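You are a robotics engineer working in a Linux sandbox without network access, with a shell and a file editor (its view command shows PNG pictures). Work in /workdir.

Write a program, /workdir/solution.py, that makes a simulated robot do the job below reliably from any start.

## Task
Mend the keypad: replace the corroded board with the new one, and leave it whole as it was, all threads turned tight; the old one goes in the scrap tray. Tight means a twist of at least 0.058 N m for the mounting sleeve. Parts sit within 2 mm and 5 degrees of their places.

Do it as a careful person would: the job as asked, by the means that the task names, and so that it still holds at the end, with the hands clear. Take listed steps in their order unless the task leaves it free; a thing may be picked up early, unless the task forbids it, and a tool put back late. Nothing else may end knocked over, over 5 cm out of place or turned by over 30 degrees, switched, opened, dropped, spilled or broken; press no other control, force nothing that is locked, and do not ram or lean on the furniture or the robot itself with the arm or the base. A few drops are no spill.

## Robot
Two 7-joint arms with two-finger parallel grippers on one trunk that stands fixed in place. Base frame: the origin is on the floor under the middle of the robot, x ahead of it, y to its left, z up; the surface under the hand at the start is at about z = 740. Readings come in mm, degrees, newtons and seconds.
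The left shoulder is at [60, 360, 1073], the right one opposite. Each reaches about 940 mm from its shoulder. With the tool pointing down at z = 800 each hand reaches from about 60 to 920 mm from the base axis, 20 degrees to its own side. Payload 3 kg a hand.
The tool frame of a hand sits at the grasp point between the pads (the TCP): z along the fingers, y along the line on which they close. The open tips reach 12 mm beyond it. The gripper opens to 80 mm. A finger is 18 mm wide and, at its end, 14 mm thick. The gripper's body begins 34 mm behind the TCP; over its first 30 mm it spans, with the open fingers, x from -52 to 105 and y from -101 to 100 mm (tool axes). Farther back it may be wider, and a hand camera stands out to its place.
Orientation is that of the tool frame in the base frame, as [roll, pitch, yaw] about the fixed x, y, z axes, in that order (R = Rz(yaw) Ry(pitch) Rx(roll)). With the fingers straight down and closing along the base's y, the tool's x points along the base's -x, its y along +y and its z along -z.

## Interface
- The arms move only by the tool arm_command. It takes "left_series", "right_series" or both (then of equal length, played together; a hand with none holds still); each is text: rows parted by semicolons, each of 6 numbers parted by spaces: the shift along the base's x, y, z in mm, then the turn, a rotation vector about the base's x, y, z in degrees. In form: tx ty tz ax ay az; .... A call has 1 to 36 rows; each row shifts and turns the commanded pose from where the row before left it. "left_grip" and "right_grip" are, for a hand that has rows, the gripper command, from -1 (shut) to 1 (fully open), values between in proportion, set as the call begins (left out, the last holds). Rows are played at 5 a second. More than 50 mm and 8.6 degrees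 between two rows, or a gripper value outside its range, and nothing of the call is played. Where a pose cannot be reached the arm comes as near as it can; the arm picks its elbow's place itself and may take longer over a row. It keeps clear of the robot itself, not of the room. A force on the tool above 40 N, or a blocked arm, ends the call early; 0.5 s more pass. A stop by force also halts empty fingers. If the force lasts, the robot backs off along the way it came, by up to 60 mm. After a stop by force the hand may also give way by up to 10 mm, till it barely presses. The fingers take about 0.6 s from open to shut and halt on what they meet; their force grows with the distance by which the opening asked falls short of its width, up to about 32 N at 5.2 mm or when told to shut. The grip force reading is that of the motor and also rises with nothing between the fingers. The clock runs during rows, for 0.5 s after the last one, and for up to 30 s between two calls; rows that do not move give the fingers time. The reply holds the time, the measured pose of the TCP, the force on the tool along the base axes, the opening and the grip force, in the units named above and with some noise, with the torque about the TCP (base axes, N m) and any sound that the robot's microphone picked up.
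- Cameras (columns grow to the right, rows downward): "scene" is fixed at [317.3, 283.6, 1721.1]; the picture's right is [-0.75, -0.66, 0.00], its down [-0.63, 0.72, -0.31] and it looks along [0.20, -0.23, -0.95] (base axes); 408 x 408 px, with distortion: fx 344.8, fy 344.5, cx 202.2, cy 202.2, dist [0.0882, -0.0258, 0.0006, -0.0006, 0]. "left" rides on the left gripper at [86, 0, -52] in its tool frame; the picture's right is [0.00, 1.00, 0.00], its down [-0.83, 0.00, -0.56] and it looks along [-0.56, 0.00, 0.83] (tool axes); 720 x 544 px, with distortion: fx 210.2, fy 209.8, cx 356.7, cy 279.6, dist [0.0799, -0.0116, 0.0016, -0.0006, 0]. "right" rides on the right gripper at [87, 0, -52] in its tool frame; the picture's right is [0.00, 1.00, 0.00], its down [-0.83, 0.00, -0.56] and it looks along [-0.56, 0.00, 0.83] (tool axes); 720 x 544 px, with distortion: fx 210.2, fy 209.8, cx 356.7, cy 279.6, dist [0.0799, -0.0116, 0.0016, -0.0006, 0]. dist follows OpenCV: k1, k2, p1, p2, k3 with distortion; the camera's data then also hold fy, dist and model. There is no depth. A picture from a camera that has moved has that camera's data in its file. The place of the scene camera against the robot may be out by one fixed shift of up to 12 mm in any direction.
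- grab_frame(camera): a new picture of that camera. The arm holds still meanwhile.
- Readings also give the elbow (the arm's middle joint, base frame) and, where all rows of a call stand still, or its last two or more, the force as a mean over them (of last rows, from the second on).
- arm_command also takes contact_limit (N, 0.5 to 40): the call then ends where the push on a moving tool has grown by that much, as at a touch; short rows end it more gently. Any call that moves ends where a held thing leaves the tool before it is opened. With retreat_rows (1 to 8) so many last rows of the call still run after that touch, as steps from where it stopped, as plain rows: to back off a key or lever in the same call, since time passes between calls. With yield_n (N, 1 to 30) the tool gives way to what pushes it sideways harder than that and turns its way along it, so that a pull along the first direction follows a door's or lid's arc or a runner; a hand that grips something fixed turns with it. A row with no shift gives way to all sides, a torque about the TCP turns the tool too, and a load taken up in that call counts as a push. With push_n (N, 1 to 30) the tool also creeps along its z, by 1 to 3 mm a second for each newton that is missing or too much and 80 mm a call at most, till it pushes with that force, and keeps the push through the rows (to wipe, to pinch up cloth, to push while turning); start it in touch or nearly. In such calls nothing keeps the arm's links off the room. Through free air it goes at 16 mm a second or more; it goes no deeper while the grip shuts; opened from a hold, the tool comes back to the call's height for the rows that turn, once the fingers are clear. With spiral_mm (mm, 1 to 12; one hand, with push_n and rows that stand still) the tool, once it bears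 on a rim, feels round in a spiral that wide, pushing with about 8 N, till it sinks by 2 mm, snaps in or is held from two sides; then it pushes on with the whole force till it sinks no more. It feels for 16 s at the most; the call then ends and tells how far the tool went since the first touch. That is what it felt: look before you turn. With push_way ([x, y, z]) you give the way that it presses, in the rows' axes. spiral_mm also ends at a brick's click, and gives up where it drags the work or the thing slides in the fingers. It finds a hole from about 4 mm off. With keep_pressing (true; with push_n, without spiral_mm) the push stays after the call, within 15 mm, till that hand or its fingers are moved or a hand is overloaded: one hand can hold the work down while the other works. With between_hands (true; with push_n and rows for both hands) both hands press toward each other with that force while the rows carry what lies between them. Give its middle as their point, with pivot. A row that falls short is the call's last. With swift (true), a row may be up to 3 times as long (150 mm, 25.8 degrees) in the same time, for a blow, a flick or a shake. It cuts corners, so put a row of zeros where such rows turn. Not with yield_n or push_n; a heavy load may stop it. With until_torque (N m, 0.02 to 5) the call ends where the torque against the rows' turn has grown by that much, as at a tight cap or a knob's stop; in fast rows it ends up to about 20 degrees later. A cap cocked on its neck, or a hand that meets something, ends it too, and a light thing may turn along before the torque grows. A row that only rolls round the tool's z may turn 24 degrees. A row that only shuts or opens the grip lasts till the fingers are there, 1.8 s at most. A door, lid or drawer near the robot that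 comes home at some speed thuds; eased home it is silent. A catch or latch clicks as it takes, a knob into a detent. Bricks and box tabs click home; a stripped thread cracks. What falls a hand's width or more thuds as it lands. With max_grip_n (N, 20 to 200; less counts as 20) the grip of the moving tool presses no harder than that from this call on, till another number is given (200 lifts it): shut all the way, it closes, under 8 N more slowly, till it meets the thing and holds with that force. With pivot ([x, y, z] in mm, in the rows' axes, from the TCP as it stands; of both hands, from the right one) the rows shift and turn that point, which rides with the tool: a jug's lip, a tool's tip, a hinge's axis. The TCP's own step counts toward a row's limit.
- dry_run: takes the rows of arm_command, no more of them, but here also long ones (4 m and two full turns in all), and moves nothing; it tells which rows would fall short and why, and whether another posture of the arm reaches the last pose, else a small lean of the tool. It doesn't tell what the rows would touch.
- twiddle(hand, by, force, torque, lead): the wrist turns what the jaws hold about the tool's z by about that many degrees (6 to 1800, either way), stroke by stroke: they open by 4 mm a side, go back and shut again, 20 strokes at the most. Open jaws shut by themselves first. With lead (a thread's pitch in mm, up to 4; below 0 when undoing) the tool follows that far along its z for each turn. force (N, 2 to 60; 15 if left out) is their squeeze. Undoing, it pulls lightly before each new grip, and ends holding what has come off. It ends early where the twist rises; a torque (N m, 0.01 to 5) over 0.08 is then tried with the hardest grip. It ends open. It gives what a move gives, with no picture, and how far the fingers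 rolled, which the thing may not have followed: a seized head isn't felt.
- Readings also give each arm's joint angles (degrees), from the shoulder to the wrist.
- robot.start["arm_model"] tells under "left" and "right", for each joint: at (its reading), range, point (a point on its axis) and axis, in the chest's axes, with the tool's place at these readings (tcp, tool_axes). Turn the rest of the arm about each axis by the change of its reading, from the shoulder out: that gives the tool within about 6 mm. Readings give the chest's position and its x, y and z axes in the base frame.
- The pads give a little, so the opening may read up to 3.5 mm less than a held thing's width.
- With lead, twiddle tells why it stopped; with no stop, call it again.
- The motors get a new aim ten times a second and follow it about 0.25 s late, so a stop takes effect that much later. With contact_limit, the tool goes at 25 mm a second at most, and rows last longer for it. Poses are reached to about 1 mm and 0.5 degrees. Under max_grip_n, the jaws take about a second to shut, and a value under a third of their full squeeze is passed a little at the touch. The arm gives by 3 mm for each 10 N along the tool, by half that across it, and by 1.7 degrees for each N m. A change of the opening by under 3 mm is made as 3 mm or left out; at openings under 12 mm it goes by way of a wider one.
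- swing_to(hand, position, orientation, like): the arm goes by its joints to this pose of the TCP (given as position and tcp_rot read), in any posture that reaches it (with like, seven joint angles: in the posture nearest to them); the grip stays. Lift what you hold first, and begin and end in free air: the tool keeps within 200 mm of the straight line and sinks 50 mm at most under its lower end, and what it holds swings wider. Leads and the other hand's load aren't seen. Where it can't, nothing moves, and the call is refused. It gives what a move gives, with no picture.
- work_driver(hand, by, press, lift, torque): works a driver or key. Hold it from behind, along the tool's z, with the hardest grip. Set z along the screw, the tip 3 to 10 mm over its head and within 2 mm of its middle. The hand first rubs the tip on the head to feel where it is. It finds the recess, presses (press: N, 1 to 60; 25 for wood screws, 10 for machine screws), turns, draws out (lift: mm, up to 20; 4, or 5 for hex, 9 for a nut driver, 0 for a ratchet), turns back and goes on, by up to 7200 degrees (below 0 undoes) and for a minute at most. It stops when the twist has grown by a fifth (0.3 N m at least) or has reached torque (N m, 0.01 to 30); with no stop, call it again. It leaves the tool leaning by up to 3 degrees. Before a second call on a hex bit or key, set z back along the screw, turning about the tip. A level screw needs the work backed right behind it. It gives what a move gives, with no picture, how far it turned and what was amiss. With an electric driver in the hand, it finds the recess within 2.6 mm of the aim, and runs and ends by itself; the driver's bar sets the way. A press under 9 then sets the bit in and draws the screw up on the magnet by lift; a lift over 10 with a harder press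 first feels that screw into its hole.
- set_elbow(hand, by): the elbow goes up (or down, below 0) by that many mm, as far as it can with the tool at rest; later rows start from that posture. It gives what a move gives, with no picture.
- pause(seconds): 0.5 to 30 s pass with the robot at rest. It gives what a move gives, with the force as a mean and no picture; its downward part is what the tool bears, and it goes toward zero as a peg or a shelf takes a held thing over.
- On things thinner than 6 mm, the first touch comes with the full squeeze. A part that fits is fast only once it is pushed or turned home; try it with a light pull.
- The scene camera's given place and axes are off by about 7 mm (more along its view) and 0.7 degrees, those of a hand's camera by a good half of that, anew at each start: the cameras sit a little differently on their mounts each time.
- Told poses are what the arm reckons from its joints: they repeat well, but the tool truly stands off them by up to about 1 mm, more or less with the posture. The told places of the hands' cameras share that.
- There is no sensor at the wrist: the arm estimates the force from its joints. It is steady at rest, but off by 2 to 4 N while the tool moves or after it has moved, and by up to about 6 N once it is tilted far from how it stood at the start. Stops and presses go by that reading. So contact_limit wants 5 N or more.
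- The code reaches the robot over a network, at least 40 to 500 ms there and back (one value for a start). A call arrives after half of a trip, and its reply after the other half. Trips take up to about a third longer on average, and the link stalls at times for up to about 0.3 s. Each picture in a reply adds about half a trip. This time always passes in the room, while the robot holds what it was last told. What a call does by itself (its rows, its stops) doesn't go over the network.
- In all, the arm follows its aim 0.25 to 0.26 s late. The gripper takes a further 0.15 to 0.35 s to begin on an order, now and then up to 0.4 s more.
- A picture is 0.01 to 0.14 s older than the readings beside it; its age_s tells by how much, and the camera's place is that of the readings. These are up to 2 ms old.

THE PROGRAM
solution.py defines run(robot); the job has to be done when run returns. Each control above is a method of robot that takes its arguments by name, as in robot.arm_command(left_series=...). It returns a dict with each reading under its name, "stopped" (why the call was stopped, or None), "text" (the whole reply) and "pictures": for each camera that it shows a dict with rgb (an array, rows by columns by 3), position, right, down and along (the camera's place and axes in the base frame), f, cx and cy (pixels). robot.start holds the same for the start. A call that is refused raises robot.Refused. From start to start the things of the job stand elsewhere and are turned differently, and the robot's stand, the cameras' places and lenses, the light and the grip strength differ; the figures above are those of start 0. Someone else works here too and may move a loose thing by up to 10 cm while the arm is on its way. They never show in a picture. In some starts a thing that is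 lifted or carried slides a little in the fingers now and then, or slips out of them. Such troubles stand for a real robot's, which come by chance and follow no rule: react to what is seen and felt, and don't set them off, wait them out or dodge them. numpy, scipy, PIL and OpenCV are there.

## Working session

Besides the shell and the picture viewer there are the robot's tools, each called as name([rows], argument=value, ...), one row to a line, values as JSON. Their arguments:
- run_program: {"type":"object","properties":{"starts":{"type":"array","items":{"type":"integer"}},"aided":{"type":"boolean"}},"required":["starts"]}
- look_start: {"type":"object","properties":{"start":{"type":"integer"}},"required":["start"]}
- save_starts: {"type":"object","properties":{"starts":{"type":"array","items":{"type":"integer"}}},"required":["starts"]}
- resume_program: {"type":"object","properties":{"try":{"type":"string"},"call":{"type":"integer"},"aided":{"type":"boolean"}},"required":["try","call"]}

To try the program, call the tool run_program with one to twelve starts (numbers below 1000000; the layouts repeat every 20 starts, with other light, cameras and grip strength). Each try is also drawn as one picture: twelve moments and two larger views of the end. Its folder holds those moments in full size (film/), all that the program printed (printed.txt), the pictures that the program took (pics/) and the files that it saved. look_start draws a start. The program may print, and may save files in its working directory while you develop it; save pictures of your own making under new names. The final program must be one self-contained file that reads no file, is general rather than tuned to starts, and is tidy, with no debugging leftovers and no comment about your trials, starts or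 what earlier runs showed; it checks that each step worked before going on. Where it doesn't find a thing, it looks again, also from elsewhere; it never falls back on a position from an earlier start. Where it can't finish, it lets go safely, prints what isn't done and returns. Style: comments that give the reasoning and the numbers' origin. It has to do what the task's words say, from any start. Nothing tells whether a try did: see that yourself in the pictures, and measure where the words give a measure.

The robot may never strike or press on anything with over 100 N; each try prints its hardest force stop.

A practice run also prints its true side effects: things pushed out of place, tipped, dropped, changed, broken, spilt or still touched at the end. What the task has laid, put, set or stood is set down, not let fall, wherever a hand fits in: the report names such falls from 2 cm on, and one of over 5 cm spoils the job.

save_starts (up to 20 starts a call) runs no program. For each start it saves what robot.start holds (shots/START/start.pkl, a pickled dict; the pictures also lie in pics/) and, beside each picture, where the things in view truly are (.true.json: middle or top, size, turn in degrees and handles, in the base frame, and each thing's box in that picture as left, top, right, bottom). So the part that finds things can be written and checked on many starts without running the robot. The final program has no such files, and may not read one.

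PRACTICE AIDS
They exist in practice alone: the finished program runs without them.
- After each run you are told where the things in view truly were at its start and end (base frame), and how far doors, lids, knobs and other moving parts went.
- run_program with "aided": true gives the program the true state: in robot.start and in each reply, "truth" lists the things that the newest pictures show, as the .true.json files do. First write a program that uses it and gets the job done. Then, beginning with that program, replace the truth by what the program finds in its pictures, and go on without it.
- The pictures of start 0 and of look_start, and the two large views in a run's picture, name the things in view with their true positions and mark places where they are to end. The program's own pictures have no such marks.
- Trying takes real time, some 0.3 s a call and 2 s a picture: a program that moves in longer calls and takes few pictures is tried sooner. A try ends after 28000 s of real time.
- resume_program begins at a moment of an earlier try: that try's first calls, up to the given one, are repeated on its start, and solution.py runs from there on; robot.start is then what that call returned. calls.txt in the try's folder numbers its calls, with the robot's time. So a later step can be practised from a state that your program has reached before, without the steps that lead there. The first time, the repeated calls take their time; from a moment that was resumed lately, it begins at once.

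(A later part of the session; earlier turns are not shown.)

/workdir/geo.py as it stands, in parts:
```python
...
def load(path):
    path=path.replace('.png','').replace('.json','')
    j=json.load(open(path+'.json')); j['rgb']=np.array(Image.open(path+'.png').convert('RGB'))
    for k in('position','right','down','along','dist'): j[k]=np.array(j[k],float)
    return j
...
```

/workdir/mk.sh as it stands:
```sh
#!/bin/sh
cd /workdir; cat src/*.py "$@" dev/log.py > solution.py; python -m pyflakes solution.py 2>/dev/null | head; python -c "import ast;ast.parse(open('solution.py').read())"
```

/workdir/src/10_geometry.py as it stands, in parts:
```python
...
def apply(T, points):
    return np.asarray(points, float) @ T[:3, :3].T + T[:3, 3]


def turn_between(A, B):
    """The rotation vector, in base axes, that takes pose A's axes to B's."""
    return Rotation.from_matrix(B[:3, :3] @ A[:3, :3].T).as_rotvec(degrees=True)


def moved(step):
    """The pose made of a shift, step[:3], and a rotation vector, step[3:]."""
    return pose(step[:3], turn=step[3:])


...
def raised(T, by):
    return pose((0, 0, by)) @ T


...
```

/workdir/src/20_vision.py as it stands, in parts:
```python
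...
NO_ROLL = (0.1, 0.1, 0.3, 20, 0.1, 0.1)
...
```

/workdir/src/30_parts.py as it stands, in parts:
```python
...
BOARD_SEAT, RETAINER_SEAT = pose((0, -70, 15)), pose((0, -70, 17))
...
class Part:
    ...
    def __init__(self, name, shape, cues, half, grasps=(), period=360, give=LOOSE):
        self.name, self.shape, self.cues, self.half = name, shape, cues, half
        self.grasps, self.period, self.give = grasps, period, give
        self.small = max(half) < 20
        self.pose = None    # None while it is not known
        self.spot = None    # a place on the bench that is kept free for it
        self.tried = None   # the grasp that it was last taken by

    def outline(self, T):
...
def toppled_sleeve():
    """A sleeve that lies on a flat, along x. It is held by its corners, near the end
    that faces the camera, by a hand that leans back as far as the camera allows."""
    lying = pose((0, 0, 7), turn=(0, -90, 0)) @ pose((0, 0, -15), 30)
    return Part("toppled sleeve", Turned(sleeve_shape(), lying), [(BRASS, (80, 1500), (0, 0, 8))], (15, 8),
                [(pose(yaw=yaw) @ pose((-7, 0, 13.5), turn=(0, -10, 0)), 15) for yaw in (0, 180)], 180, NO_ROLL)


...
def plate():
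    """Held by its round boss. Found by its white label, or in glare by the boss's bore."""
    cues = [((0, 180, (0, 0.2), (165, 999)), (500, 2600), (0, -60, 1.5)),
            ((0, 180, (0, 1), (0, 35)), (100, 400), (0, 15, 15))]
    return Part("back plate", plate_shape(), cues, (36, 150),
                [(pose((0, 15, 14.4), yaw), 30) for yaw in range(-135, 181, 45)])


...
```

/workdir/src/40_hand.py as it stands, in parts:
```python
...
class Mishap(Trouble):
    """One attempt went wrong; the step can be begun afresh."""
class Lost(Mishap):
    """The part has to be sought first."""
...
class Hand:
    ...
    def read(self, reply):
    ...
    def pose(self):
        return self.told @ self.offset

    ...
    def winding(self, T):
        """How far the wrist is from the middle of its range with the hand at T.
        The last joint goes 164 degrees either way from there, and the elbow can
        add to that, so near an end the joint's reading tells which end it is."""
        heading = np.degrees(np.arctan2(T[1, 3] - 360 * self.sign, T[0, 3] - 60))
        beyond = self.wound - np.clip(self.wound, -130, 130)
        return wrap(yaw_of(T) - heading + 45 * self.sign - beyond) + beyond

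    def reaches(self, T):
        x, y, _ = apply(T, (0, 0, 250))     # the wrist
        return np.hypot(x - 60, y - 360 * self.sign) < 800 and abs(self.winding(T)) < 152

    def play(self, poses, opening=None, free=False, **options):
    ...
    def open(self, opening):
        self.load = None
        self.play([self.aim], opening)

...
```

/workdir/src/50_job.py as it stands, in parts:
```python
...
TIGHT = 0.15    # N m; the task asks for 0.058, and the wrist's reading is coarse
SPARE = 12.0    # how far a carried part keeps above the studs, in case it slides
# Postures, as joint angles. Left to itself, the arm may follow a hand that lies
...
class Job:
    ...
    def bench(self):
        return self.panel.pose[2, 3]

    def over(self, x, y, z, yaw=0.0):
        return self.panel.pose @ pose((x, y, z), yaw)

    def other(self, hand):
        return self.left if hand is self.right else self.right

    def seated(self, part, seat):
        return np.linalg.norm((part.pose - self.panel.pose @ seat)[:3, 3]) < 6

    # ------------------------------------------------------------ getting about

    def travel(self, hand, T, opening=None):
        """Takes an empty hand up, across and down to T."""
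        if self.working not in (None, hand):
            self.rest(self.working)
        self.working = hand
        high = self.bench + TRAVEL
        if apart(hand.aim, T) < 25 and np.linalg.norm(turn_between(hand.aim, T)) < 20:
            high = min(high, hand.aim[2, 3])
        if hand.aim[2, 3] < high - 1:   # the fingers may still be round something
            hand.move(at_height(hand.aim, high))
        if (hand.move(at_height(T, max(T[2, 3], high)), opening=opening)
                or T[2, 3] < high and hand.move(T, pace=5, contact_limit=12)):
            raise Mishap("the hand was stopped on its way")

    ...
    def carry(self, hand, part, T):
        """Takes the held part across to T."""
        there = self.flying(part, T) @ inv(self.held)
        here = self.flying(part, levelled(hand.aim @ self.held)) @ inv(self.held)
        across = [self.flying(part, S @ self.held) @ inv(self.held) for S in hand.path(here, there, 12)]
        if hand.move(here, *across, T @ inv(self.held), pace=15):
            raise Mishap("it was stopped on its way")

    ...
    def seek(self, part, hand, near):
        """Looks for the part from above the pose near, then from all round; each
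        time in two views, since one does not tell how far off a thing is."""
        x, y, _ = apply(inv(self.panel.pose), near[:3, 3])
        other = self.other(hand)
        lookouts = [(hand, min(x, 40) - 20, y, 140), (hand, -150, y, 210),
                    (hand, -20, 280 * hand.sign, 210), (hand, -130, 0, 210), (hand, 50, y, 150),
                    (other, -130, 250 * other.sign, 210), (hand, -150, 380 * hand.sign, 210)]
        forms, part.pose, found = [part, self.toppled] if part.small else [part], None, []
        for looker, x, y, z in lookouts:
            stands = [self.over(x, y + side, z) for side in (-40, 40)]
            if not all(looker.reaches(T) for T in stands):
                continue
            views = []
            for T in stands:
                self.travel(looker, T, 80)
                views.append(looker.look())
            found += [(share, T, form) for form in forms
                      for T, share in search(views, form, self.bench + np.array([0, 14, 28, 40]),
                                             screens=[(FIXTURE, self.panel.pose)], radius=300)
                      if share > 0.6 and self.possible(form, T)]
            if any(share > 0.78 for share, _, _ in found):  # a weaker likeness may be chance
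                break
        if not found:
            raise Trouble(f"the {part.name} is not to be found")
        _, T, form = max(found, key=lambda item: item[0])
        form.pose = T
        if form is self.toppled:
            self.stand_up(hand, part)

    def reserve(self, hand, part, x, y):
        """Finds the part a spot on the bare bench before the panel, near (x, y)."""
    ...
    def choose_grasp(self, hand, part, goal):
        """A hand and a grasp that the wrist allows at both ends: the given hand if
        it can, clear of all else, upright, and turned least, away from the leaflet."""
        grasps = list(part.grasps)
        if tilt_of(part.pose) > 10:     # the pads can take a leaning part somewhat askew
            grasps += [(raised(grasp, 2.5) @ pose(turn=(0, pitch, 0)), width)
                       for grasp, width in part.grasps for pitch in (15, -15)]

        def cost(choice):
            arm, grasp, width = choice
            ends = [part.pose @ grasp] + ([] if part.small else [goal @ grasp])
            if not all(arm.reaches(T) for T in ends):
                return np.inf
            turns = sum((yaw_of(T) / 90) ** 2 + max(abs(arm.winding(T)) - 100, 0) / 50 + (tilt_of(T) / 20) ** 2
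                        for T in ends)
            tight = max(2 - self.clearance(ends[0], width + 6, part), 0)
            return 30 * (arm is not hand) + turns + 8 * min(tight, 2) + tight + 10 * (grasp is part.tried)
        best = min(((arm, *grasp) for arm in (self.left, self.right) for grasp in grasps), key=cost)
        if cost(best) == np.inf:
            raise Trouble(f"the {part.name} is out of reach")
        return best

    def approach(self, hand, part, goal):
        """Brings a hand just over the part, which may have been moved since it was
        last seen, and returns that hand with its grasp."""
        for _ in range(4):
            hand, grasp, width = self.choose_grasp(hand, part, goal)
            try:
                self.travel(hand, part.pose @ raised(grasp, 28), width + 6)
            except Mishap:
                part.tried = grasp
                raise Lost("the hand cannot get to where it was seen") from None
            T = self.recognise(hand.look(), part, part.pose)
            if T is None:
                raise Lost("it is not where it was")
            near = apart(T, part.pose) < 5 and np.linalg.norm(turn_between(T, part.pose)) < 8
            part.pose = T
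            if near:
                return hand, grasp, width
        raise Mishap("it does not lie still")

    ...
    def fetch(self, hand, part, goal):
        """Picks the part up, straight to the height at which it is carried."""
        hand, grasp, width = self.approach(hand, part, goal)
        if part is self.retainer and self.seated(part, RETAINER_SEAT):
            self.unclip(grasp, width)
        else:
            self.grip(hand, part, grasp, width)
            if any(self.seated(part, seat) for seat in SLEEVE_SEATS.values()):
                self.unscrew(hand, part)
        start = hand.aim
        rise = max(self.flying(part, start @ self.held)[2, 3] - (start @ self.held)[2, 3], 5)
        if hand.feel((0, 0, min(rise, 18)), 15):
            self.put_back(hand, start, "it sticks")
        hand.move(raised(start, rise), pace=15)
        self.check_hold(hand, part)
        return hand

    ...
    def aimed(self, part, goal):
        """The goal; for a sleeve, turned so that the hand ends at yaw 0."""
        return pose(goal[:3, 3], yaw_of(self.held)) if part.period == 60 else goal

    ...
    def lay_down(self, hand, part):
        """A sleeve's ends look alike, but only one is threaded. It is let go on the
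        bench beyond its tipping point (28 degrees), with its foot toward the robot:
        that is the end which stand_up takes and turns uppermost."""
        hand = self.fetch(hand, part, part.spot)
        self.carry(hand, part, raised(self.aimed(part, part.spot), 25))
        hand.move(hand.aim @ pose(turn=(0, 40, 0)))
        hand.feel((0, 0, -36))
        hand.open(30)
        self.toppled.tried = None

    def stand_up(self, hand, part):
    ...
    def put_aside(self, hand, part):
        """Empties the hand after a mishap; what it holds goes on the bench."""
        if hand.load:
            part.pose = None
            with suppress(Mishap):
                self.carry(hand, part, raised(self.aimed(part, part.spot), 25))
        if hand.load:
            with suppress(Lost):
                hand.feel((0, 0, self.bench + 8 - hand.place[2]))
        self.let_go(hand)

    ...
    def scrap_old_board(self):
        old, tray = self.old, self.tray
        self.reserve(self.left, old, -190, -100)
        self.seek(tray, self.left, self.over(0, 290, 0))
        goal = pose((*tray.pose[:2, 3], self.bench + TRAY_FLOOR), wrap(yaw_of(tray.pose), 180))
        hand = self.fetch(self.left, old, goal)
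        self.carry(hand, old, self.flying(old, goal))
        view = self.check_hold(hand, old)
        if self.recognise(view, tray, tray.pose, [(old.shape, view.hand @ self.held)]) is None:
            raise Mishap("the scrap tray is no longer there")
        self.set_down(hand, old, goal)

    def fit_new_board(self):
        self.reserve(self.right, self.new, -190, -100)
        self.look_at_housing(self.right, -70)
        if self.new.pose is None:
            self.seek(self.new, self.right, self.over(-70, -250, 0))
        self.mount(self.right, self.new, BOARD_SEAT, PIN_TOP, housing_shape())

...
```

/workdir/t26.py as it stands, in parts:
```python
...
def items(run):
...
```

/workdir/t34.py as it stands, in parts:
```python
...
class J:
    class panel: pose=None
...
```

```bash
cd /workdir; tac runs/032_start19/log.txt | sed '/DROPPED/q' | tac | cut -c1-300 | head -48
```

```text
   ## DROPPED right sleeve at [ -22.6  -105.31   48.1 ] -> ([622.0, -126.0, 776.0], 265.0, 90)
502 t1008 open<let_go<put_aside<attempt r r1 {'right_grip': -0.82} [639.6, -124.3, 817.1] y0.4 w 8.2 g 0.2 F [2.5, 1.0, 0.0] J [16, 6, 26] 
503 t1008 move<let_go<put_aside<attempt r r2  [639.9, -124.0, 844.5] y0.4 w 8.2 g 0.0 F [0.1, 0.7, -0.6] J [16, 7, 26] 
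504 t1010 move<travel<seek<attempt r r2 {'right_grip': 1.0} [620.1, -164.5, 880.9] y0.1 w 79.9 g 0.1 F [0.3, 1.2, 0.7] J [12, 7, 22] 
505 look 124 seek<attempt<_attempt<_attempt2 r
506 t1011 move<travel<seek<attempt r r3 {'right_grip': 1.0} [619.5, -84.5, 881.2] y0.1 w 79.9 g 0.1 F [-0.9, -1.7, 0.6] J [18, 8, 30] 
507 look 125 seek<attempt<_attempt<_attempt2 r
   ## search right sleeve 13 in 2s [644.33 111.66 769.05] y39.11 t[1.  1.8] q0.94 | [651.95 127.79 753.18] y58.57 t[-0.6 -0.3] q0.64 | [589.75 -17.39 755.36] y43.35 t[-1.3 -2.8] q0.51 T ([645.0, 113.0, 784.0], -20.0, 0)
   ## search toppled sleeve 33 in 4s [ 620.71 -125.43  770.52] y93.31 t[ 0.2 -5.5] q0.90 | [593.77   5.81 740.07] y89.69 t[0.  0.7] q0.83 | [ 628.87 -123.82  740.66] y16.30 t[0.6 0.2] q0.78 T ([622.0, -126.0, 776.0], 265.0, 90)
508 t1021 move<travel<approach<stand_up r r14 {'right_grip': -0.47} [621.7, -135.5, 829.6] y93.7 w 21.1 g 0.1 F [-0.3, 0.8, 3.1] J [-15, 34, -73] 
509 t1022 move<travel<approach<stand_up r r4 {'contact_limit': 12} [622.1, -135.9, 811.5] y93.4 w 21.1 g 0.0 F [0.1, 0.6, 2.8] J [-14, 33, -72] 
510 look 126 approach<stand_up<seek<attempt r
   ## recognise toppled sleeve exp [ 620.71 -125.43  770.52] y93.31 t[ 0.2 -5.5] got [ 621.78 -128.06  770.21] y90.29 t[-0.  0.] q0.44 T([622.0, -126.0, 776.0], 265.0, 90)
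511 t1024 move<settle<grip<stand_up r r2  [622.2, -134.9, 796.9] y90.1 w 21.1 g 0.0 F [2.0, 0.5, 2.1] J [-6, 26, -64] 
512 t1025 move<feel<grip<stand_up r r5 {'contact_limit': 7} [622.5, -135.0, 795.9] y90.1 w 20.7 g 0.0 F [-0.4, 0.1, 2.5] J [-6, 26, -64] ["stopped in row 3 (right hand): changed by as much as was asked; the commanded pose now lies on the row's line,"]
513 t1026 move<let_go<put_aside<attempt r r2  [622.1, -135.6, 823.4] y90.1 w 21.1 g 0.0 F [0.5, -0.1, 0.3] J [-8, 28, -64] 
514 t1027 move<travel<seek<attempt r r1  [622.2, -135.0, 829.3] y90.1 w 21.1 g 0.0 F [0.7, 0.8, 0.7] J [-8, 28, -65] 
515 t1030 move<travel<seek<attempt r r13 {'right_grip': 1.0} [601.8, -176.1, 881.2] y-0.2 w 79.9 g 0.0 F [0.0, 0.6, 0.1] J [12, 7, 22] 
516 look 127 seek<attempt<_attempt<_attempt2 r
517 t1031 move<travel<seek<attempt r r3 {'right_grip': 1.0} [601.2, -97.1, 881.5] y0.0 w 79.9 g 0.2 F [-0.8, 1.2, 0.1] J [18, 9, 30] 
518 look 128 seek<attempt<_attempt<_attempt2 r
   ## search right sleeve 11 in 2s [644.96 113.06 768.22] y37.07 t[0.8 1. ] q0.98 | [630.94  89.64 780.57] y-3.87 t[ 5.6 10.1] q0.69 | [583.81 -35.95 769.07] y40.47 t[3.1 1. ] q0.47 T ([645.0, 113.0, 784.0], -20.0, 0)
   ## search toppled sleeve 33 in 4s [ 621.15 -126.95  769.44] y89.81 t[0.  1.6] q0.90 | [592.98   0.1  741.26] y91.71 t[ 0. -2.] q0.81 | [ 618.61 -126.    760.84] y95.99 t[ 1.1 -7.9] q0.80 T ([622.0, -126.0, 776.0], 265.0, 90)
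519 t1040 move<travel<approach<stand_up r r13 {'right_grip': -0.47} [621.2, -131.6, 829.3] y89.8 w 20.7 g 0.1 F [-0.7, 0.7, 1.2] J [-7, 28, -62] 
520 t1041 move<travel<approach<stand_up r r4 {'contact_limit': 12} [621.4, -132.2, 810.7] y89.6 w 20.7 g 0.1 F [-0.4, 0.8, 0.9] J [-6, 26, -61] 
521 look 129 approach<stand_up<seek<attempt r
   ## recognise toppled sleeve exp [ 621.15 -126.95  769.44] y89.81 t[0.  1.6] got [ 621.55 -126.39  769.4 ] y90.04 t[-0.  0.] q0.40 T([622.0, -126.0, 776.0], 265.0, 90)
522 t1042 move<settle<grip<stand_up r r1  [622.2, -132.8, 796.4] y90.1 w 20.7 g 0.0 F [-2.3, 0.5, 4.5] J [-7, 27, -63] 
523 t1043 move<feel<grip<stand_up r r5 {'contact_limit': 7} [622.3, -133.0, 796.4] y90.0 w 20.7 g 0.1 F [-1.2, -0.7, 2.4] J [-7, 27, -63] ["stopped in row 3 (right hand): changed by as much as was asked; the commanded pose now lies on the row's line,"]
524 t1044 move<let_go<put_aside<attempt r r2  [622.0, -133.2, 824.0] y90.1 w 20.7 g 0.0 F [-0.1, 0.5, 1.4] J [-8, 29, -64] 
525 t1045 move<travel<seek<attempt r r1  [622.0, -133.2, 829.3] y90.0 w 20.7 g 0.0 F [1.0, 1.7, -0.3] J [-9, 29, -64] 
526 t1048 move<travel<seek<attempt r r13 {'right_grip': 1.0} [601.7, -174.5, 881.3] y-0.4 w 79.9 g 0.0 F [1.9, 0.0, 0.9] J [11, 8, 22] 
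527 look 130 seek<attempt<_attempt<_attempt2 r
528 t1050 move<travel<seek<attempt r r3 {'right_grip': 1.0} [601.6, -94.5, 881.4] y0.2 w 79.9 g 0.1 F [0.6, -0.5, 1.1] J [17, 10, 30] 
529 look 131 seek<attempt<_attempt<_attempt2 r
   ## search right sleeve 11 in 2s [644.99 113.39 768.34] y37.70 t[1.1 1.2] q0.99 | [632.12  92.25 781.88] y-4.18 t[1.5 2.5] q0.66 | [ 868.46 -101.31  777.18] y41.76 t[-0.9 -5.1] q0.51 T ([645.0, 113.0, 784.0], -20.0, 0)
   ## search toppled sleeve 33 in 5s [593.72  -2.14 739.75] y87.73 t[0.4 6.6] q0.90 | [ 621.27 -125.85  769.54] y92.62 t[ 0.1 -3.4] q0.86 | [593.15   4.24 741.28] y90.05 t[-0.   0.4] q0.79 T ([622.0, -126.0, 776.0], 265.0, 90)
530 t1059 move<travel<approach<stand_up r r14 {'right_grip': -0.47} [622.7, -136.0, 828.7] y92.8 w 20.7 g 0.0 F [0.0, 1.9, 1.3] J [-13, 33, -70] 
531 t1061 move<travel<approach<stand_up r r4 {'contact_limit': 12} [621.9, -134.1, 810.7] y92.6 w 20.7 g 0.1 F [-0.3, -0.5, 0.8] J [-12, 31, -69] 
532 look 132 approach<stand_up<seek<attempt r
   ## recognise toppled sleeve exp [ 621.27 -125.85  769.54] y92.62 t[ 0.1 -3.4] got [ 621.64 -126.62  769.4 ] y90.21 t[-0.  0.] q0.51 T([622.0, -126.0, 776.0], 265.0, 90)
533 t1062 move<settle<grip<stand_up r r1  [621.9, -132.8, 796.5] y90.4 w 20.7 g 0.1 F [-1.0, -0.1, 3.1] J [-7, 27, -63] 
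534 t1062 move<settle<grip<stand_up r r1  [622.1, -132.9, 796.4] y90.5 w 20.7 g 0.0 F [-0.7, 0.4, 1.9] J [-7, 27, -63] 
535 t1063 move<settle<grip<stand_up r r1  [621.9, -133.6, 796.3] y90.0 w 20.7 g 0.1 F [-0.3, 2.2, 2.6] J [-7, 27, -63] 
536 t1064 move<settle<grip<stand_up r r1  [622.2, -133.6, 796.3] y90.0 w 20.7 g 0.1 F [-2.5, 1.3, 4.5] J [-7, 27, -63] 
537 t1065 move<feel<grip<stand_up r r5 {'contact_limit': 7} [622.4, -134.1, 796.2] y89.9 w 20.7 g 0.1 F [-0.1, -0.7, 1.1] J [-7, 27, -63] ["stopped in row 3 (right hand): changed by as much as was asked; the commanded pose now lies on the row's line,"]
538 t1066 move<let_go<put_aside<attempt r r2  [622.9, -133.6, 823.8] y90.0 w 20.7 g 0.1 F [1.0, -0.1, 0.0] J [-8, 29, -64] 
539 t1067 move<travel<seek<attempt r r1  [622.9, -133.3, 829.2] y90.0 w 20.7 g 0.1 F [0.5, -0.7, -1.6] J [-8, 29, -64] 
```

```bash
cd /workdir; grep -n "^44[4-6]" runs/032_start15/calls.txt | cut -c1-600; grep -rh "robot's body" runs/*/log.txt | cut -c1-200 | head -3; sed -n '/DROPPED left/,/take off the back/p' runs/032_start15/log.txt | head -64 | grep "##\|feel" | cut -c1-260; echo; sed -n '/DROPPED right/,/take off the left/p' runs/032_start14/log.txt | head -70 | grep "##\|feel" | cut -c1-260
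```

```text
444:444 1057.3 s grab_frame
445:445 1069.7 s arm_command
446:446 1070.8 s arm_command
17 t53 move l r13  [308.2, 313.4, 919.7] y98.0 w 80.0 g 0.0 F [-0.7, -0.6, -3.7] J [-45, 76, 59] ["left hand out of reach, approached as far as the arm can: row 13 (row 13: the arm would meet the robo
445 t1070 move<travel<approach<stand_up l r3 {'left_grip': -0.47} [340.9, 346.9, 875.5] y0.2 w 21.1 g 0.1 F [-2.0, -0.5, 0.8] J [48, -63, 40] ["left hand out of reach, approached as far as the arm can
447 t1072 move<travel<seek<attempt l r2 {'left_grip': 1.0} [335.8, 336.7, 897.3] y0.3 w 79.9 g 0.1 F [-1.9, -0.8, -0.5] J [50, -63, 44] ["left hand out of reach, approached as far as the arm can: row 
   ## DROPPED left sleeve at [-11.48 114.79  56.03] -> ([520.0, 261.0, 786.0], 125.0, 37)
   ## search left sleeve 16 in 2s [360.91 241.28 739.89] y3.18 t[-1.2 -1.1] q0.84 | [360.14 240.99 767.91] y51.65 t[-3.5 -1.3] q0.57 | [360.58 241.13 752.1 ] y-1.15 t[-2.  -2.5] q0.54 T ([360.0, 240.0, 755.0], 180.0, 0)
   ## search toppled sleeve 45 in 6s [469.39 267.   739.22] y143.98 t[ 2.9 -2.7] q0.89 | [466.42 264.37 750.33] y144.80 t[-3.3  2.1] q0.64 | [491.2  145.5  750.34] y92.36 t[-0.5  7.6] q0.60 T ([469.0, 266.0, 747.0], 145.0, 90)
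   ## recognise toppled sleeve exp [469.39 267.   739.22] y143.98 t[ 2.9 -2.7] got [470.51 266.16 739.37] y144.40 t[-0.  0.] q0.27 T([469.0, 266.0, 747.0], 145.0, 90)
87 t313 move<feel<grip<stand_up l r5 {'contact_limit': 7} [464.0, 269.9, 758.7] y-35.5 w 20.7 g 0.1 F [-1.4, -0.6, 1.1] J [10, 13, -85] ["stopped in row 5 (left hand): changed by as much as was asked; the commanded pose now lies on the row's line, "]
   ## search left sleeve 14 in 2s [360.35 241.27 740.12] y-0.20 t[-0.  -1.1] q0.93 | [360.23 242.03 752.61] y14.23 t[-0.1  2.2] q0.50 | [489.28 152.24 738.23] y6.88 t[-2.4  2.2] q0.45 T ([360.0, 240.0, 755.0], 180.0, 0)
   ## search toppled sleeve 42 in 6s [494.19 140.92 736.94] y88.49 t[0.6 4. ] q0.86 | [469.7  266.61 740.08] y145.04 t[ 0.5 -0.5] q0.79 | [458.46 173.64 781.65] y89.36 t[0.  0.6] q0.73 T ([469.0, 266.0, 747.0], 145.0, 90)
   ## recognise toppled sleeve exp [469.7  266.61 740.08] y145.04 t[ 0.5 -0.5] got [469.62 266.7  740.18] y144.57 t[-0.  0.] q0.36 T([469.0, 266.0, 747.0], 145.0, 90)
99 t336 move<feel<grip<stand_up l r5 {'contact_limit': 7} [464.2, 270.6, 758.8] y-35.5 w 20.7 g 0.1 F [-1.1, -0.3, 0.6] J [17, 6, -89] ["stopped in row 5 (left hand): changed by as much as was asked; the commanded pose now lies on the row's line, "]
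   ## search left sleeve 14 in 2s [360.36 241.35 740.15] y0.45 t[ 0.  -1.4] q0.94 | [489.47 153.54 738.35] y9.31 t[-3.5 -0.5] q0.52 | [360.24 241.7  752.35] y14.79 t[-0.6  3.1] q0.51 T ([360.0, 240.0, 755.0], 180.0, 0)
   ## search toppled sleeve 42 in 5s [494.15 140.99 737.05] y90.67 t[-0.   1.3] q0.88 | [469.5  266.55 740.37] y145.09 t[-0. -0.] q0.81 | [465.31 265.04 747.26] y143.84 t[-1.6  1.2] q0.70 T ([469.0, 266.0, 747.0], 145.0, 90)
   ## recognise toppled sleeve exp [469.5  266.55 740.37] y145.09 t[-0. -0.] got [469.18 266.78 740.5 ] y144.69 t[-0.  0.] q0.37 T([469.0, 266.0, 747.0], 145.0, 90)
111 t358 move<feel<grip<stand_up l r5 {'contact_limit': 7} [463.5, 270.8, 758.5] y-35.3 w 21.4 g 0.0 F [-1.1, -0.4, 1.4] J [25, -2, -93] ["stopped in row 5 (left hand): changed by as much as was asked; the commanded pose now lies on the row's line, "]
   ## search left sleeve 14 in 2s [359.98 241.36 740.41] y0.23 t[ 0.4 -1.3] q0.92 | [360.46 241.18 749.1 ] y58.99 t[-1.  0.] q0.56 | [490.19 152.15 737.64] y9.88 t[-4.3  2.3] q0.49 T ([360.0, 240.0, 755.0], 180.0, 0)
   ## search toppled sleeve 42 in 6s [493.8  141.59 737.72] y94.55 t[ 0.1 -2.6] q0.91 | [469.45 266.51 740.6 ] y145.32 t[-0.1  0.1] q0.83 | [460.49 159.01 779.12] y87.83 t[0.  2.6] q0.70 T ([469.0, 266.0, 747.0], 145.0, 90)
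   ## recognise toppled sleeve exp [469.45 266.51 740.6 ] y145.32 t[-0.1  0.1] got [469.17 266.82 740.63] y144.71 t[ 0. -0.] q0.38 T([469.0, 266.0, 747.0], 145.0, 90)
122 t380 move<feel<grip<stand_up l r5 {'contact_limit': 7} [463.1, 270.7, 754.4] y-35.1 w 21.1 g 0.0 F [-1.6, -0.3, 0.7] J [33, -9, -95] 

   ## DROPPED right sleeve at [ -25.35 -104.39   46.56] -> ([615.0, -138.0, 776.0], -84.0, 90)
   ## search right sleeve 11 in 1s [644.09  62.62 769.97] y57.39 t[0.9 1.4] q0.90 | [640.21  57.47 775.26] y44.81 t[-2.4 -1. ] q0.64 | [657.37  85.35 752.5 ] y45.78 t[2.2 3.8] q0.52 T ([644.0, 62.0, 784.0], 0.0, 0)
   ## search toppled sleeve 33 in 4s [ 615.46 -137.04  769.14] y115.53 t[ 1.1 -2.3] q0.87 | [593.89 -46.77 740.31] y92.03 t[ 0.  -1.2] q0.81 | [ 640.84 -122.31  740.53] y12.79 t[1.5 0.4] q0.73 T ([615.0, -138.0, 776.0], -84.0, 90)
   ## recognise toppled sleeve exp [ 615.46 -137.04  769.14] y115.53 t[ 1.1 -2.3] got [ 615.6  -137.75  769.33] y113.46 t[-0.  0.] q0.28 T([615.0, -138.0, 776.0], -84.0, 90)
57 t163 move<feel<grip<stand_up r r5 {'contact_limit': 7} [611.8, -131.2, 783.3] y-66.3 w 20.7 g 0.1 F [-0.7, -0.5, 2.8] J [32, -9, 100] 
62 t176 move<feel<stand_up<seek r r7 {'contact_limit': 6.0} [635.1, -109.0, 794.8] y-179.8 w 15.1 g 32.4 F [-3.8, -2.2, 0.3] J [29, 1, -13] ["stopped in row 5 (right hand): changed by as much as was asked; the commanded pose now lies on the row's line,"]
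   ## search right sleeve 14 in 2s [ 637.61 -108.35  768.05] y27.73 t[1.4 0.4] q0.90 | [644.47  63.13 769.01] y-0.88 t[1.7 2.7] q0.83 | [ 640.13 -108.14  755.95] y13.57 t[-1.5  0.1] q0.70 T ([637.0, -109.0, 784.0], -89.0, 0)
   ## search toppled sleeve 42 in 4s [597.67 -46.14 740.05] y80.66 t[-0.6 -3.3] q0.72 | [587.92 -67.29 768.5 ] y84.69 t[-0.  -0.3] q0.58 | [660.86  92.22 755.01] y59.31 t[-3.2 -5. ] q0.57 T ([637.0, -109.0, 784.0], -89.0, 0)
   ## reserve [-187.   90.    0.] y0.00 t[-0.  0.]
   ## recognise right sleeve exp [ 637.61 -108.35  768.05] y27.73 t[1.4 0.4] got [ 639.01 -106.98  768.08] y37.90 t[ 0. -0.] q0.75 T([637.0, -109.0, 784.0], -89.0, 0)
   ## recognise right sleeve exp [ 639.01 -106.98  768.08] y37.90 t[ 0. -0.] got [ 639.41 -109.2   768.13] y27.31 t[0. 0.] q0.81 T([637.0, -109.0, 784.0], -89.0, 0)
   ## recognise right sleeve exp [ 639.41 -109.2   768.13] y27.31 t[0. 0.] got [ 638.77 -107.19  768.14] y37.49 t[ 0. -0.] q0.69 T([637.0, -109.0, 784.0], -89.0, 0)
   ## recognise right sleeve exp [ 638.77 -107.19  768.14] y37.49 t[ 0. -0.] got [ 639.2  -109.1   768.19] y25.72 t[0. 0.] q0.81 T([637.0, -109.0, 784.0], -89.0, 0)
   ## reserve [-187.   90.    0.] y0.00 t[-0.  0.]
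   ## recognise right sleeve exp [ 639.2  -109.1   768.19] y25.72 t[0. 0.] got [ 639.2  -107.11  768.21] y36.07 t[ 0. -0.] q0.68 T([637.0, -109.0, 784.0], -89.0, 0)
   ## recognise right sleeve exp [ 639.2  -107.11  768.21] y36.07 t[ 0. -0.] got [ 638.92 -108.97  768.27] y25.44 t[0. 0.] q0.82 T([637.0, -109.0, 784.0], -89.0, 0)
   ## recognise right sleeve exp [ 638.92 -108.97  768.27] y25.44 t[0. 0.] got [ 639.05 -107.24  768.29] y36.19 t[ 0. -0.] q0.67 T([637.0, -109.0, 784.0], -89.0, 0)
```

```bash
cd /workdir; cat dev/resume.py; cat dev/x9.py; cat > dev/x11.py <<'E'
def run(robot):
    def st(r,t=''): print(t,r['left_position'],r['left_joint angles'],r['left_elbow'],r['stopped'])
    st(robot.start)
    r=robot.dry_run(left_series='10 -15 -17 0 0 0; 10 -15 -17 0 0 0'); print(r['text'][:600])
    r=robot.set_elbow(hand='left',by=150); st(r,'up'); print([l for l in r['text'].split('\n') if not l.startswith(('left_','right_','chest','truth'))][:4], r['time'])
    r=robot.set_elbow(hand='left',by=150); st(r,'up'); print([l for l in r['text'].split('\n') if not l.startswith(('left_','right_','chest','truth'))][:4], r['time'])
    r=robot.arm_command(left_series='10 -15 -17 0 0 0; 10 -15 -17 0 0 0'); st(r)
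E
cat dev/x11.py > solution.py
```

```text
# ======== dev resume
def restore(robot,path):
    st=pickle.load(open(path,'rb')); init=Hand.__init__
    def bare(self,robot,side): vars(self).update(st['hands'][side]); self.robot=robot; self.read(robot.start)
    Hand.__init__=bare; job=Job(robot); Hand.__init__=init
    for p in(job.panel,job.tray,job.plate,job.retainer,job.new,job.old,*job.sleeves.values()): p.pose,p.spot=st['parts'][p.name]
    job.working=st['working'] and getattr(job,st['working'])
    return job
def dry(hand,*stops):
    told=[T@inv(hand.offset) for T in (hand.aim,)+stops]
    rows=[np.r_[B[:3,3]-A[:3,3],turn_between(A,B)] for A,B in zip(told,told[1:])]
    r=hand.robot._r.dry_run(**{hand.side+'_series':'; '.join(' '.join('%.3f'%v for v in row) for row in rows)})
    return r['text']


def after_drop(robot,state,k,side,upto=None,spot=None):
    job=restore(robot,'/workdir/runs/'+state)
    for h in (job.left,job.right): h.aim=h.pose
    job.working=hand=getattr(job,side); steps=job.steps(); name,part,step=steps[k]; first=[1]
    if spot: part.spot=job.over(*spot,0)
    def go():
        if first: first.pop(); note('===== resumed'); raise Lost('dropped')
        step()
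    job.attempt(part,go)
    for name,part,step in steps[k+1:upto or k+1]: job.attempt(part,step)
```

resume_program(try="032_start15", call=444, aided=true)

```text
start 15: the program ran to its end; ended at 1061 s after 4 calls; force stops 0; side effects: none; picture: runs/033_start15/film.png
truly, at the start (base frame, mm): new board middle [518.0, -146.0, 754.0], turned 23.0 degrees; panel back plate middle [545.0, 150.0, 776.0], turned -90.0 degrees; mounting sleeve middle [545.0, 262.0, 784.0], turned -90.0 degrees; mounting sleeve middle [545.0, 18.0, 784.0], turned -90.0 degrees; scrap tray top [535.0, 440.0, 743.0], turned -90.0 degrees; scrap tray middle [535.0, 440.0, 754.0], turned -90.0 degrees; spares rest middle [575.0, -145.0, 746.0], turned -79.0 degrees; keypad leaflet middle [753.0, 261.0, 873.0], turned -82.0 degrees; returned keypad panel middle [545.0, 150.0, 766.0], turned -90.0 degrees
truly, at the end (base frame, mm): panel back plate middle [545.0, 149.0, 776.0], turned -90.0 degrees; mounting sleeve middle [366.0, 305.0, 747.0], turned 88.0 degrees; mounting sleeve middle [360.0, 240.0, 755.0], turned 90.0 degrees; corroded board middle [535.0, 440.0, 750.0], turned -90.0 degrees; scrap tray top [535.0, 440.0, 743.0], turned -90.0 degrees; scrap tray middle [535.0, 440.0, 754.0], turned -90.0 degrees; spares rest middle [575.0, -145.0, 746.0], turned -79.0 degrees; returned keypad panel middle [544.0, 150.0, 766.0], turned -90.0 degrees; keypad leaflet middle [753.0, 261.0, 873.0], turned -82.0 degrees
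 [338.5, 350.7, 879.7] [46.1, -36.7, -61.3, 173.7, -54.3, 40.2, 37.6] [3.0, 523.0, 1350.1] None
every row is in reach
up [338.6, 350.5, 879.7] [46.1, -36.6, -61.2, 173.7, -54.2, 40.2, 37.6] [3.0, 523.0, 1350.1] None
['time: 1058.9', 'left hand out of reach, approached as far as the arm can: row 1'] 1058.9
up [338.6, 350.5, 879.7] [46.1, -36.6, -61.2, 173.7, -54.2, 40.2, 37.6] [3.0, 523.0, 1350.1] None
['time: 1059.9', 'left hand out of reach, approached as far as the arm can: row 1'] 1059.9
 [359.2, 321.0, 846.1] [63.4, -19.4, -70.2, 170.1, -48.5, 24.8, 40.6] [94.1, 465.1, 1380.1] None
```

```bash
cd /workdir; python - <<'E'
import glob,json,re
for k in range(20):
    fs=glob.glob(f'shots/{k}/**/*scene*.true.json',recursive=True)
    if not fs: print(k,'none'); continue
    t=json.load(open(fs[0])); t=t if isinstance(t,list) else t.get('things',t)
    g=lambda n:[x.get('centre') or x.get('middle') for x in t if n in x['name'] and (x.get('centre') or x.get('middle'))][:1]
    print(k,g('back plate'),'new',g('new board'),'rest',g('spares rest'),'leaf',g('leaflet'), 'runs',[r[5:] for r in sorted(glob.glob('runs/0[1-3]*')) if int(r[5:8])>=14 and int(r.split('start')[1])%20==k and int(r[5:8]) in (14,17,25,31,32)])
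E
```

```text
0 [[645.0, 100.0, 776.0]] new [[510.0, -223.0, 753.0]] rest [[530.0, -155.0, 746.0]] leaf [[857.0, 2.0, 873.0]] runs ['014_start0', '017_start20', '032_start0']
1 [[595.0, 50.0, 776.0]] new [[503.0, -295.0, 754.0]] rest [[487.0, -232.0, 746.0]] leaf [[861.0, 161.0, 873.0]] runs ['014_start1', '017_start21', '025_start1']
2 [[545.0, 150.0, 776.0]] new [[611.0, -145.0, 759.0]] rest [[585.0, -122.0, 746.0]] leaf [[730.0, 213.0, 873.0]] runs ['014_start2', '017_start22', '025_start2']
3 [[645.0, 100.0, 776.0]] new [[486.0, -88.0, 746.0]] rest [[615.0, -165.0, 746.0]] leaf [] runs ['017_start23', '025_start3']
4 [[645.0, 0.0, 776.0]] new [[473.0, -166.0, 746.0]] rest [[615.0, -265.0, 746.0]] leaf [] runs ['014_start4', '025_start4']
5 [[645.0, 0.0, 776.0]] new [[641.0, -261.0, 754.0]] rest [[655.0, -307.0, 746.0]] leaf [[858.0, 129.0, 873.0]] runs ['014_start5', '017_start25', '025_start5', '031_start5']
6 [[595.0, 0.0, 776.0]] new [[648.0, -292.0, 755.0]] rest [[694.0, -294.0, 746.0]] leaf [[817.0, 32.0, 873.0]] runs ['014_start6', '025_start6', '031_start6']
7 [[545.0, 0.0, 776.0]] new [[637.0, -338.0, 746.0]] rest [[515.0, -265.0, 746.0]] leaf [[780.0, 119.0, 873.0]] runs ['014_start7', '031_start7']
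8 [[545.0, 0.0, 776.0]] new [[404.0, -270.0, 746.0]] rest [[515.0, -265.0, 746.0]] leaf [[762.0, -107.0, 873.0]] runs ['014_start8', '031_start8']
9 [[595.0, 150.0, 776.0]] new [[495.0, -77.0, 749.0]] rest [[576.0, -100.0, 746.0]] leaf [[795.0, 153.0, 873.0]] runs ['014_start9', '031_start9']
10 [[495.0, 0.0, 776.0]] new [[447.0, -270.0, 755.0]] rest [[406.0, -291.0, 746.0]] leaf [[711.0, -96.0, 873.0]] runs ['014_start10', '031_start10']
11 [[595.0, 150.0, 776.0]] new [[662.0, -145.0, 746.0]] rest [[565.0, -115.0, 746.0]] leaf [[778.0, 241.0, 873.0]] runs ['014_start11', '031_start11']
12 [[545.0, -100.0, 776.0]] new [[660.0, -212.0, 746.0]] rest [[515.0, -365.0, 746.0]] leaf [[827.0, -11.0, 873.0]] runs ['014_start12', '031_start12']
13 [[545.0, 100.0, 776.0]] new [[396.0, -85.0, 746.0]] rest [[515.0, -165.0, 746.0]] leaf [[812.0, 118.0, 873.0]] runs ['017_start33', '032_start13']
14 [[645.0, -50.0, 776.0]] new [[799.0, -295.0, 746.0]] rest [[615.0, -315.0, 746.0]] leaf [[858.0, 47.0, 873.0]] runs ['017_start34', '032_start14']
15 [[545.0, 150.0, 776.0]] new [[518.0, -146.0, 754.0]] rest [[575.0, -145.0, 746.0]] leaf [[753.0, 261.0, 873.0]] runs ['017_start35', '032_start15']
16 [[495.0, 0.0, 776.0]] new [[346.0, -298.0, 749.0]] rest [[340.0, -199.0, 746.0]] leaf [[696.0, -81.0, 873.0]] runs ['017_start36', '032_start16']
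17 [[595.0, 150.0, 776.0]] new [[494.0, -178.0, 746.0]] rest [[565.0, -115.0, 746.0]] leaf [[791.0, 221.0, 873.0]] runs ['017_start37', '032_start17']
18 [[545.0, 0.0, 776.0]] new [[385.0, -68.0, 746.0]] rest [[515.0, -265.0, 746.0]] leaf [[724.0, -34.0, 873.0]] runs ['017_start38', '032_start18']
19 [[645.0, 0.0, 776.0]] new [[487.0, -293.0, 749.0]] rest [[546.0, -234.0, 746.0]] leaf [] runs ['017_start39', '032_start19']
```

```bash
cd /workdir; python - <<'E'
import pickle,numpy as np
from scipy.spatial.transform import Rotation as R
s=pickle.load(open('shots/0/start.pkl','rb')); m=s['arm_model']['left']
J=m['joints'] if 'joints' in m else m
print({k:v for k,v in m.items() if k!='joints'} if 'joints' in m else '')
for j in J: print(j)
E
```

```text
at
range
point
axis
slides
tcp
tool_axes
```

```bash
cd /workdir; python - <<'E'
import pickle,numpy as np
from scipy.spatial.transform import Rotation as R
s=pickle.load(open('shots/0/start.pkl','rb')); m=s['arm_model']['left']
for k,v in m.items(): print(k,v)
P=np.array(m['point']);A=np.array(m['axis']);at=m['at']
for q in (130,150,160,165,170,174,180):
    w=R.from_rotvec(A[3]*np.radians(q-at[3])).apply(P[5]-P[3])+P[3]; print(q,np.linalg.norm(w-P[1]).round())
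print(np.linalg.norm(P[5]-m['tcp']))
E
```

```text
at [4.5, -25.13, 4.79, 147.68, 2.55, 57.39, 7.56]
range [[-164.0, 164.0], [-99.0, 99.0], [-164.0, 164.0], [6.0, 174.0], [-164.0, 164.0], [-33.0, 179.0], [-209.0, 119.0]]
point [[60.0, 360.0, 0.0], [60.0, 360.0, 0.0], [-73.8, 370.5, 286.1], [-0.1, 357.8, 321.0], [364.2, 306.1, 183.5], [364.2, 306.1, 183.5], [451.4, 294.5, 76.6]]
axis [[0.0, 0.0, -1.0], [0.0785, 0.9969, 0.0], [0.4233, -0.0333, -0.9054], [0.1536, 0.9875, 0.0355], [-0.8352, 0.1105, 0.5388], [0.1299, 0.9915, -0.002], [0.0001, 0.002, 1.0]]
slides [False, False, False, False, False, False, False]
tcp [451.4, 294.3, -23.4]
tool_axes [[-1.0, -0.0017, 0.0001], [-0.0017, 1.0, -0.002], [-0.0001, -0.002, -1.0]]
130 450.0
150 347.0
160 292.0
165 264.0
170 235.0
174 213.0
180 178.0
224.83480602433423
```

```bash
cd /workdir; python - <<'E'
def sub(p,pairs):
    s=open(p).read()
    for a,b in pairs:
        assert s.count(a)==1,(p,a,s.count(a))
        s=s.replace(a,b)
    open(p,'w').write(s)
sub('src/30_parts.py',[
("        self.tried = None   # the grasp that it was last taken by\n","        self.failed = []    # each hand and grasp that has not got hold of it there\n"),
("        self.spot = None    # a place on the bench that is kept free for it","        self.spot = None    # a free place where it can be laid aside"),
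('''    that faces the camera, by a hand that leans back as far as the camera allows."""''','''    that faces the camera, by a hand that leans back as far as the camera allows. The
    hand may keep a little to one side, since closing brings the sleeve to its middle."""'''),
("[(pose(yaw=yaw) @ pose((-7, 0, 13.5), turn=(0, -10, 0)), 15) for yaw in (0, 180)], 180, NO_ROLL)",
 "[(pose(yaw=yaw) @ pose((-7, y, 13.5), turn=(0, -10, 0)), 15) for yaw in (0, 180) for y in (0, 2, -2)],\n                180, NO_ROLL)"),
])
sub('src/40_hand.py',[
('''        x, y, _ = apply(T, (0, 0, 250))     # the wrist
        return np.hypot(x - 60, y - 360 * self.sign) < 800 and abs(self.winding(T)) < 152
''','''        """The limits are those of the elbow, folded and nearly straight, and of the last joint."""
        x, y, _ = apply(T, (0, 0, 250))     # the wrist
        return 285 < np.hypot(x - 60, y - 360 * self.sign) < 800 and abs(self.winding(T)) < 152
'''),
])
sub('src/50_job.py',[
("            stands = [self.over(x, y + side, z) for side in (-40, 40)]\n",
 "            x = max(x, NEAREST - self.panel.pose[0, 3])\n            stands = [self.over(x, y + side, z) for side in (-40, 40)]\n"),
("SPARE = 12.0 ","NEAREST = 370.0     # nearer to the robot, a raised hand would fold its elbow to the stop\nSPARE = 12.0 "),
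("            return 30 * (arm is not hand) + turns + 8 * min(tight, 2) + tight + 10 * (grasp is part.tried)\n",
 "            failures = sum(a is arm and np.allclose(g[:3, :3], grasp[:3, :3]) for a, g in part.failed)\n            return 30 * (arm is not hand) + turns + 8 * min(tight, 2) + tight + 16 * failures\n"),
("                part.tried = grasp\n                raise Lost(","                part.failed.append((hand, grasp))\n                raise Lost("),
("                part.tried = grasp\n                raise Mishap(\"the fingers met","                part.failed.append((hand, grasp))\n                raise Mishap(\"the fingers met"),
("            part.tried = grasp\n            raise Mishap(\"the fingers did not close on its handle\")\n        hand.load = width\n","            part.failed.append((hand, grasp))\n            raise Mishap(\"the fingers did not close on its handle\")\n        hand.load, part.failed = width, []\n"),
("        self.toppled.tried = None\n",""),
("np.linalg.norm(turn_between(T, part.pose)) < 8\n","np.linalg.norm(turn_between(T, part.pose)) < (16 if part.small else 8)\n"),
('''        hand = self.fetch(hand, part, part.spot)
        self.carry(hand, part, raised(self.aimed(part, part.spot), 25))
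''','''        spot = self.plate.spot @ pose((-35, 85 * hand.sign, 0))     # free again by now
        hand = self.fetch(hand, part, spot)
        self.carry(hand, part, raised(self.aimed(part, spot), 25))
'''),
("        self.reserve(self.left, old, -190, -100)\n","        old.spot = self.new.spot = self.plate.pose @ pose((0, -80, 1.5))    # on the plate's flat end\n"),
("        self.reserve(self.right, self.new, -190, -100)\n",""),
('''"""Empties the hand after a mishap; what it holds goes on the bench."""''','''"""Empties the hand after a mishap; what it holds is set down at its spot."""'''),
])
E
grep -n "tried" src/*.py; grep -n "def put_aside" -A12 src/50_job.py
```

```text
src/40_hand.py:208:            guesses, tried = [guess(yaw) for yaw in (np.arange(0, part.period, 5) if yaws is None else yaws)], []
src/40_hand.py:210:                if len(tried) < min(4, part.period / 60) and all(abs(wrap(yaw - t, part.period)) > 12 for t in tried):
src/40_hand.py:211:                    tried.append(yaw)
409:    def put_aside(self, hand, part):
410-        """Empties the hand after a mishap; what it holds is set down at its spot."""
411-        if hand.load:
412-            part.pose = None
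413-            with suppress(Mishap):
414-                self.carry(hand, part, raised(self.aimed(part, part.spot), 25))
415-        if hand.load:
416-            with suppress(Lost):
417-                hand.feel((0, 0, self.bench + 8 - hand.place[2]))
418-        self.let_go(hand)
419-
420-    def park(self, hand, part, x, y):
421-        """Lays a part on the bench, unless it has come to lie at its spot already."""
```

```bash
cd /workdir; cat > sub.py <<'E'
def sub(p,pairs):
    s=open(p).read()
    for a,b in pairs:
        assert s.count(a)==1,(p,a,s.count(a))
        s=s.replace(a,b)
    open(p,'w').write(s)
E
python - <<'E'
from sub import sub
p='src/50_job.py'
s=open(p).read().replace("part.failed.append((hand, grasp))","part.failed.append((hand, hand.pose))"); open(p,'w').write(s)
sub(p,[
("                part.failed.append((hand, hand.pose))\n                raise Lost(","                part.failed.append((hand, part.pose @ grasp))\n                raise Lost("),
("sum(a is arm and np.allclose(g[:3, :3], grasp[:3, :3]) for a, g in part.failed)","sum(was is arm and angle_between(T, ends[0]) < 10 for was, T in part.failed)"),
("        best = min(((arm, *grasp) for arm in (self.left, self.right) for grasp in grasps), key=cost)\n",
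 "        arms = [hand] if self.clipped(part) else [self.left, self.right]\n        best = min(((arm, *grasp) for arm in arms for grasp in grasps), key=cost)\n"),
("        if part is self.retainer and self.seated(part, RETAINER_SEAT):\n","        if self.clipped(part):\n"),
('''    # ------------------------------------------------------------ getting about
''','''    def clipped(self, part):
        return part is self.retainer and self.seated(part, RETAINER_SEAT)

    # ------------------------------------------------------------ getting about
'''),
("np.linalg.norm(turn_between(hand.aim, T)) < 20","angle_between(hand.aim, T) < 20"),
("np.linalg.norm(turn_between(T, part.pose)) <","angle_between(T, part.pose) <"),
])
sub('src/10_geometry.py',[('''def moved(step):''','''def angle_between(A, B):
    return float(np.linalg.norm(turn_between(A, B)))


def moved(step):''')])
sub('src/30_parts.py',[("# each hand and grasp that has not got hold of it there","# the hands that have not got hold of it, each with its pose")])
E
./mk.sh dev/trace.py; rm -rf old/src_034; cp -r src old/src_034
```

```text
(no output)
```

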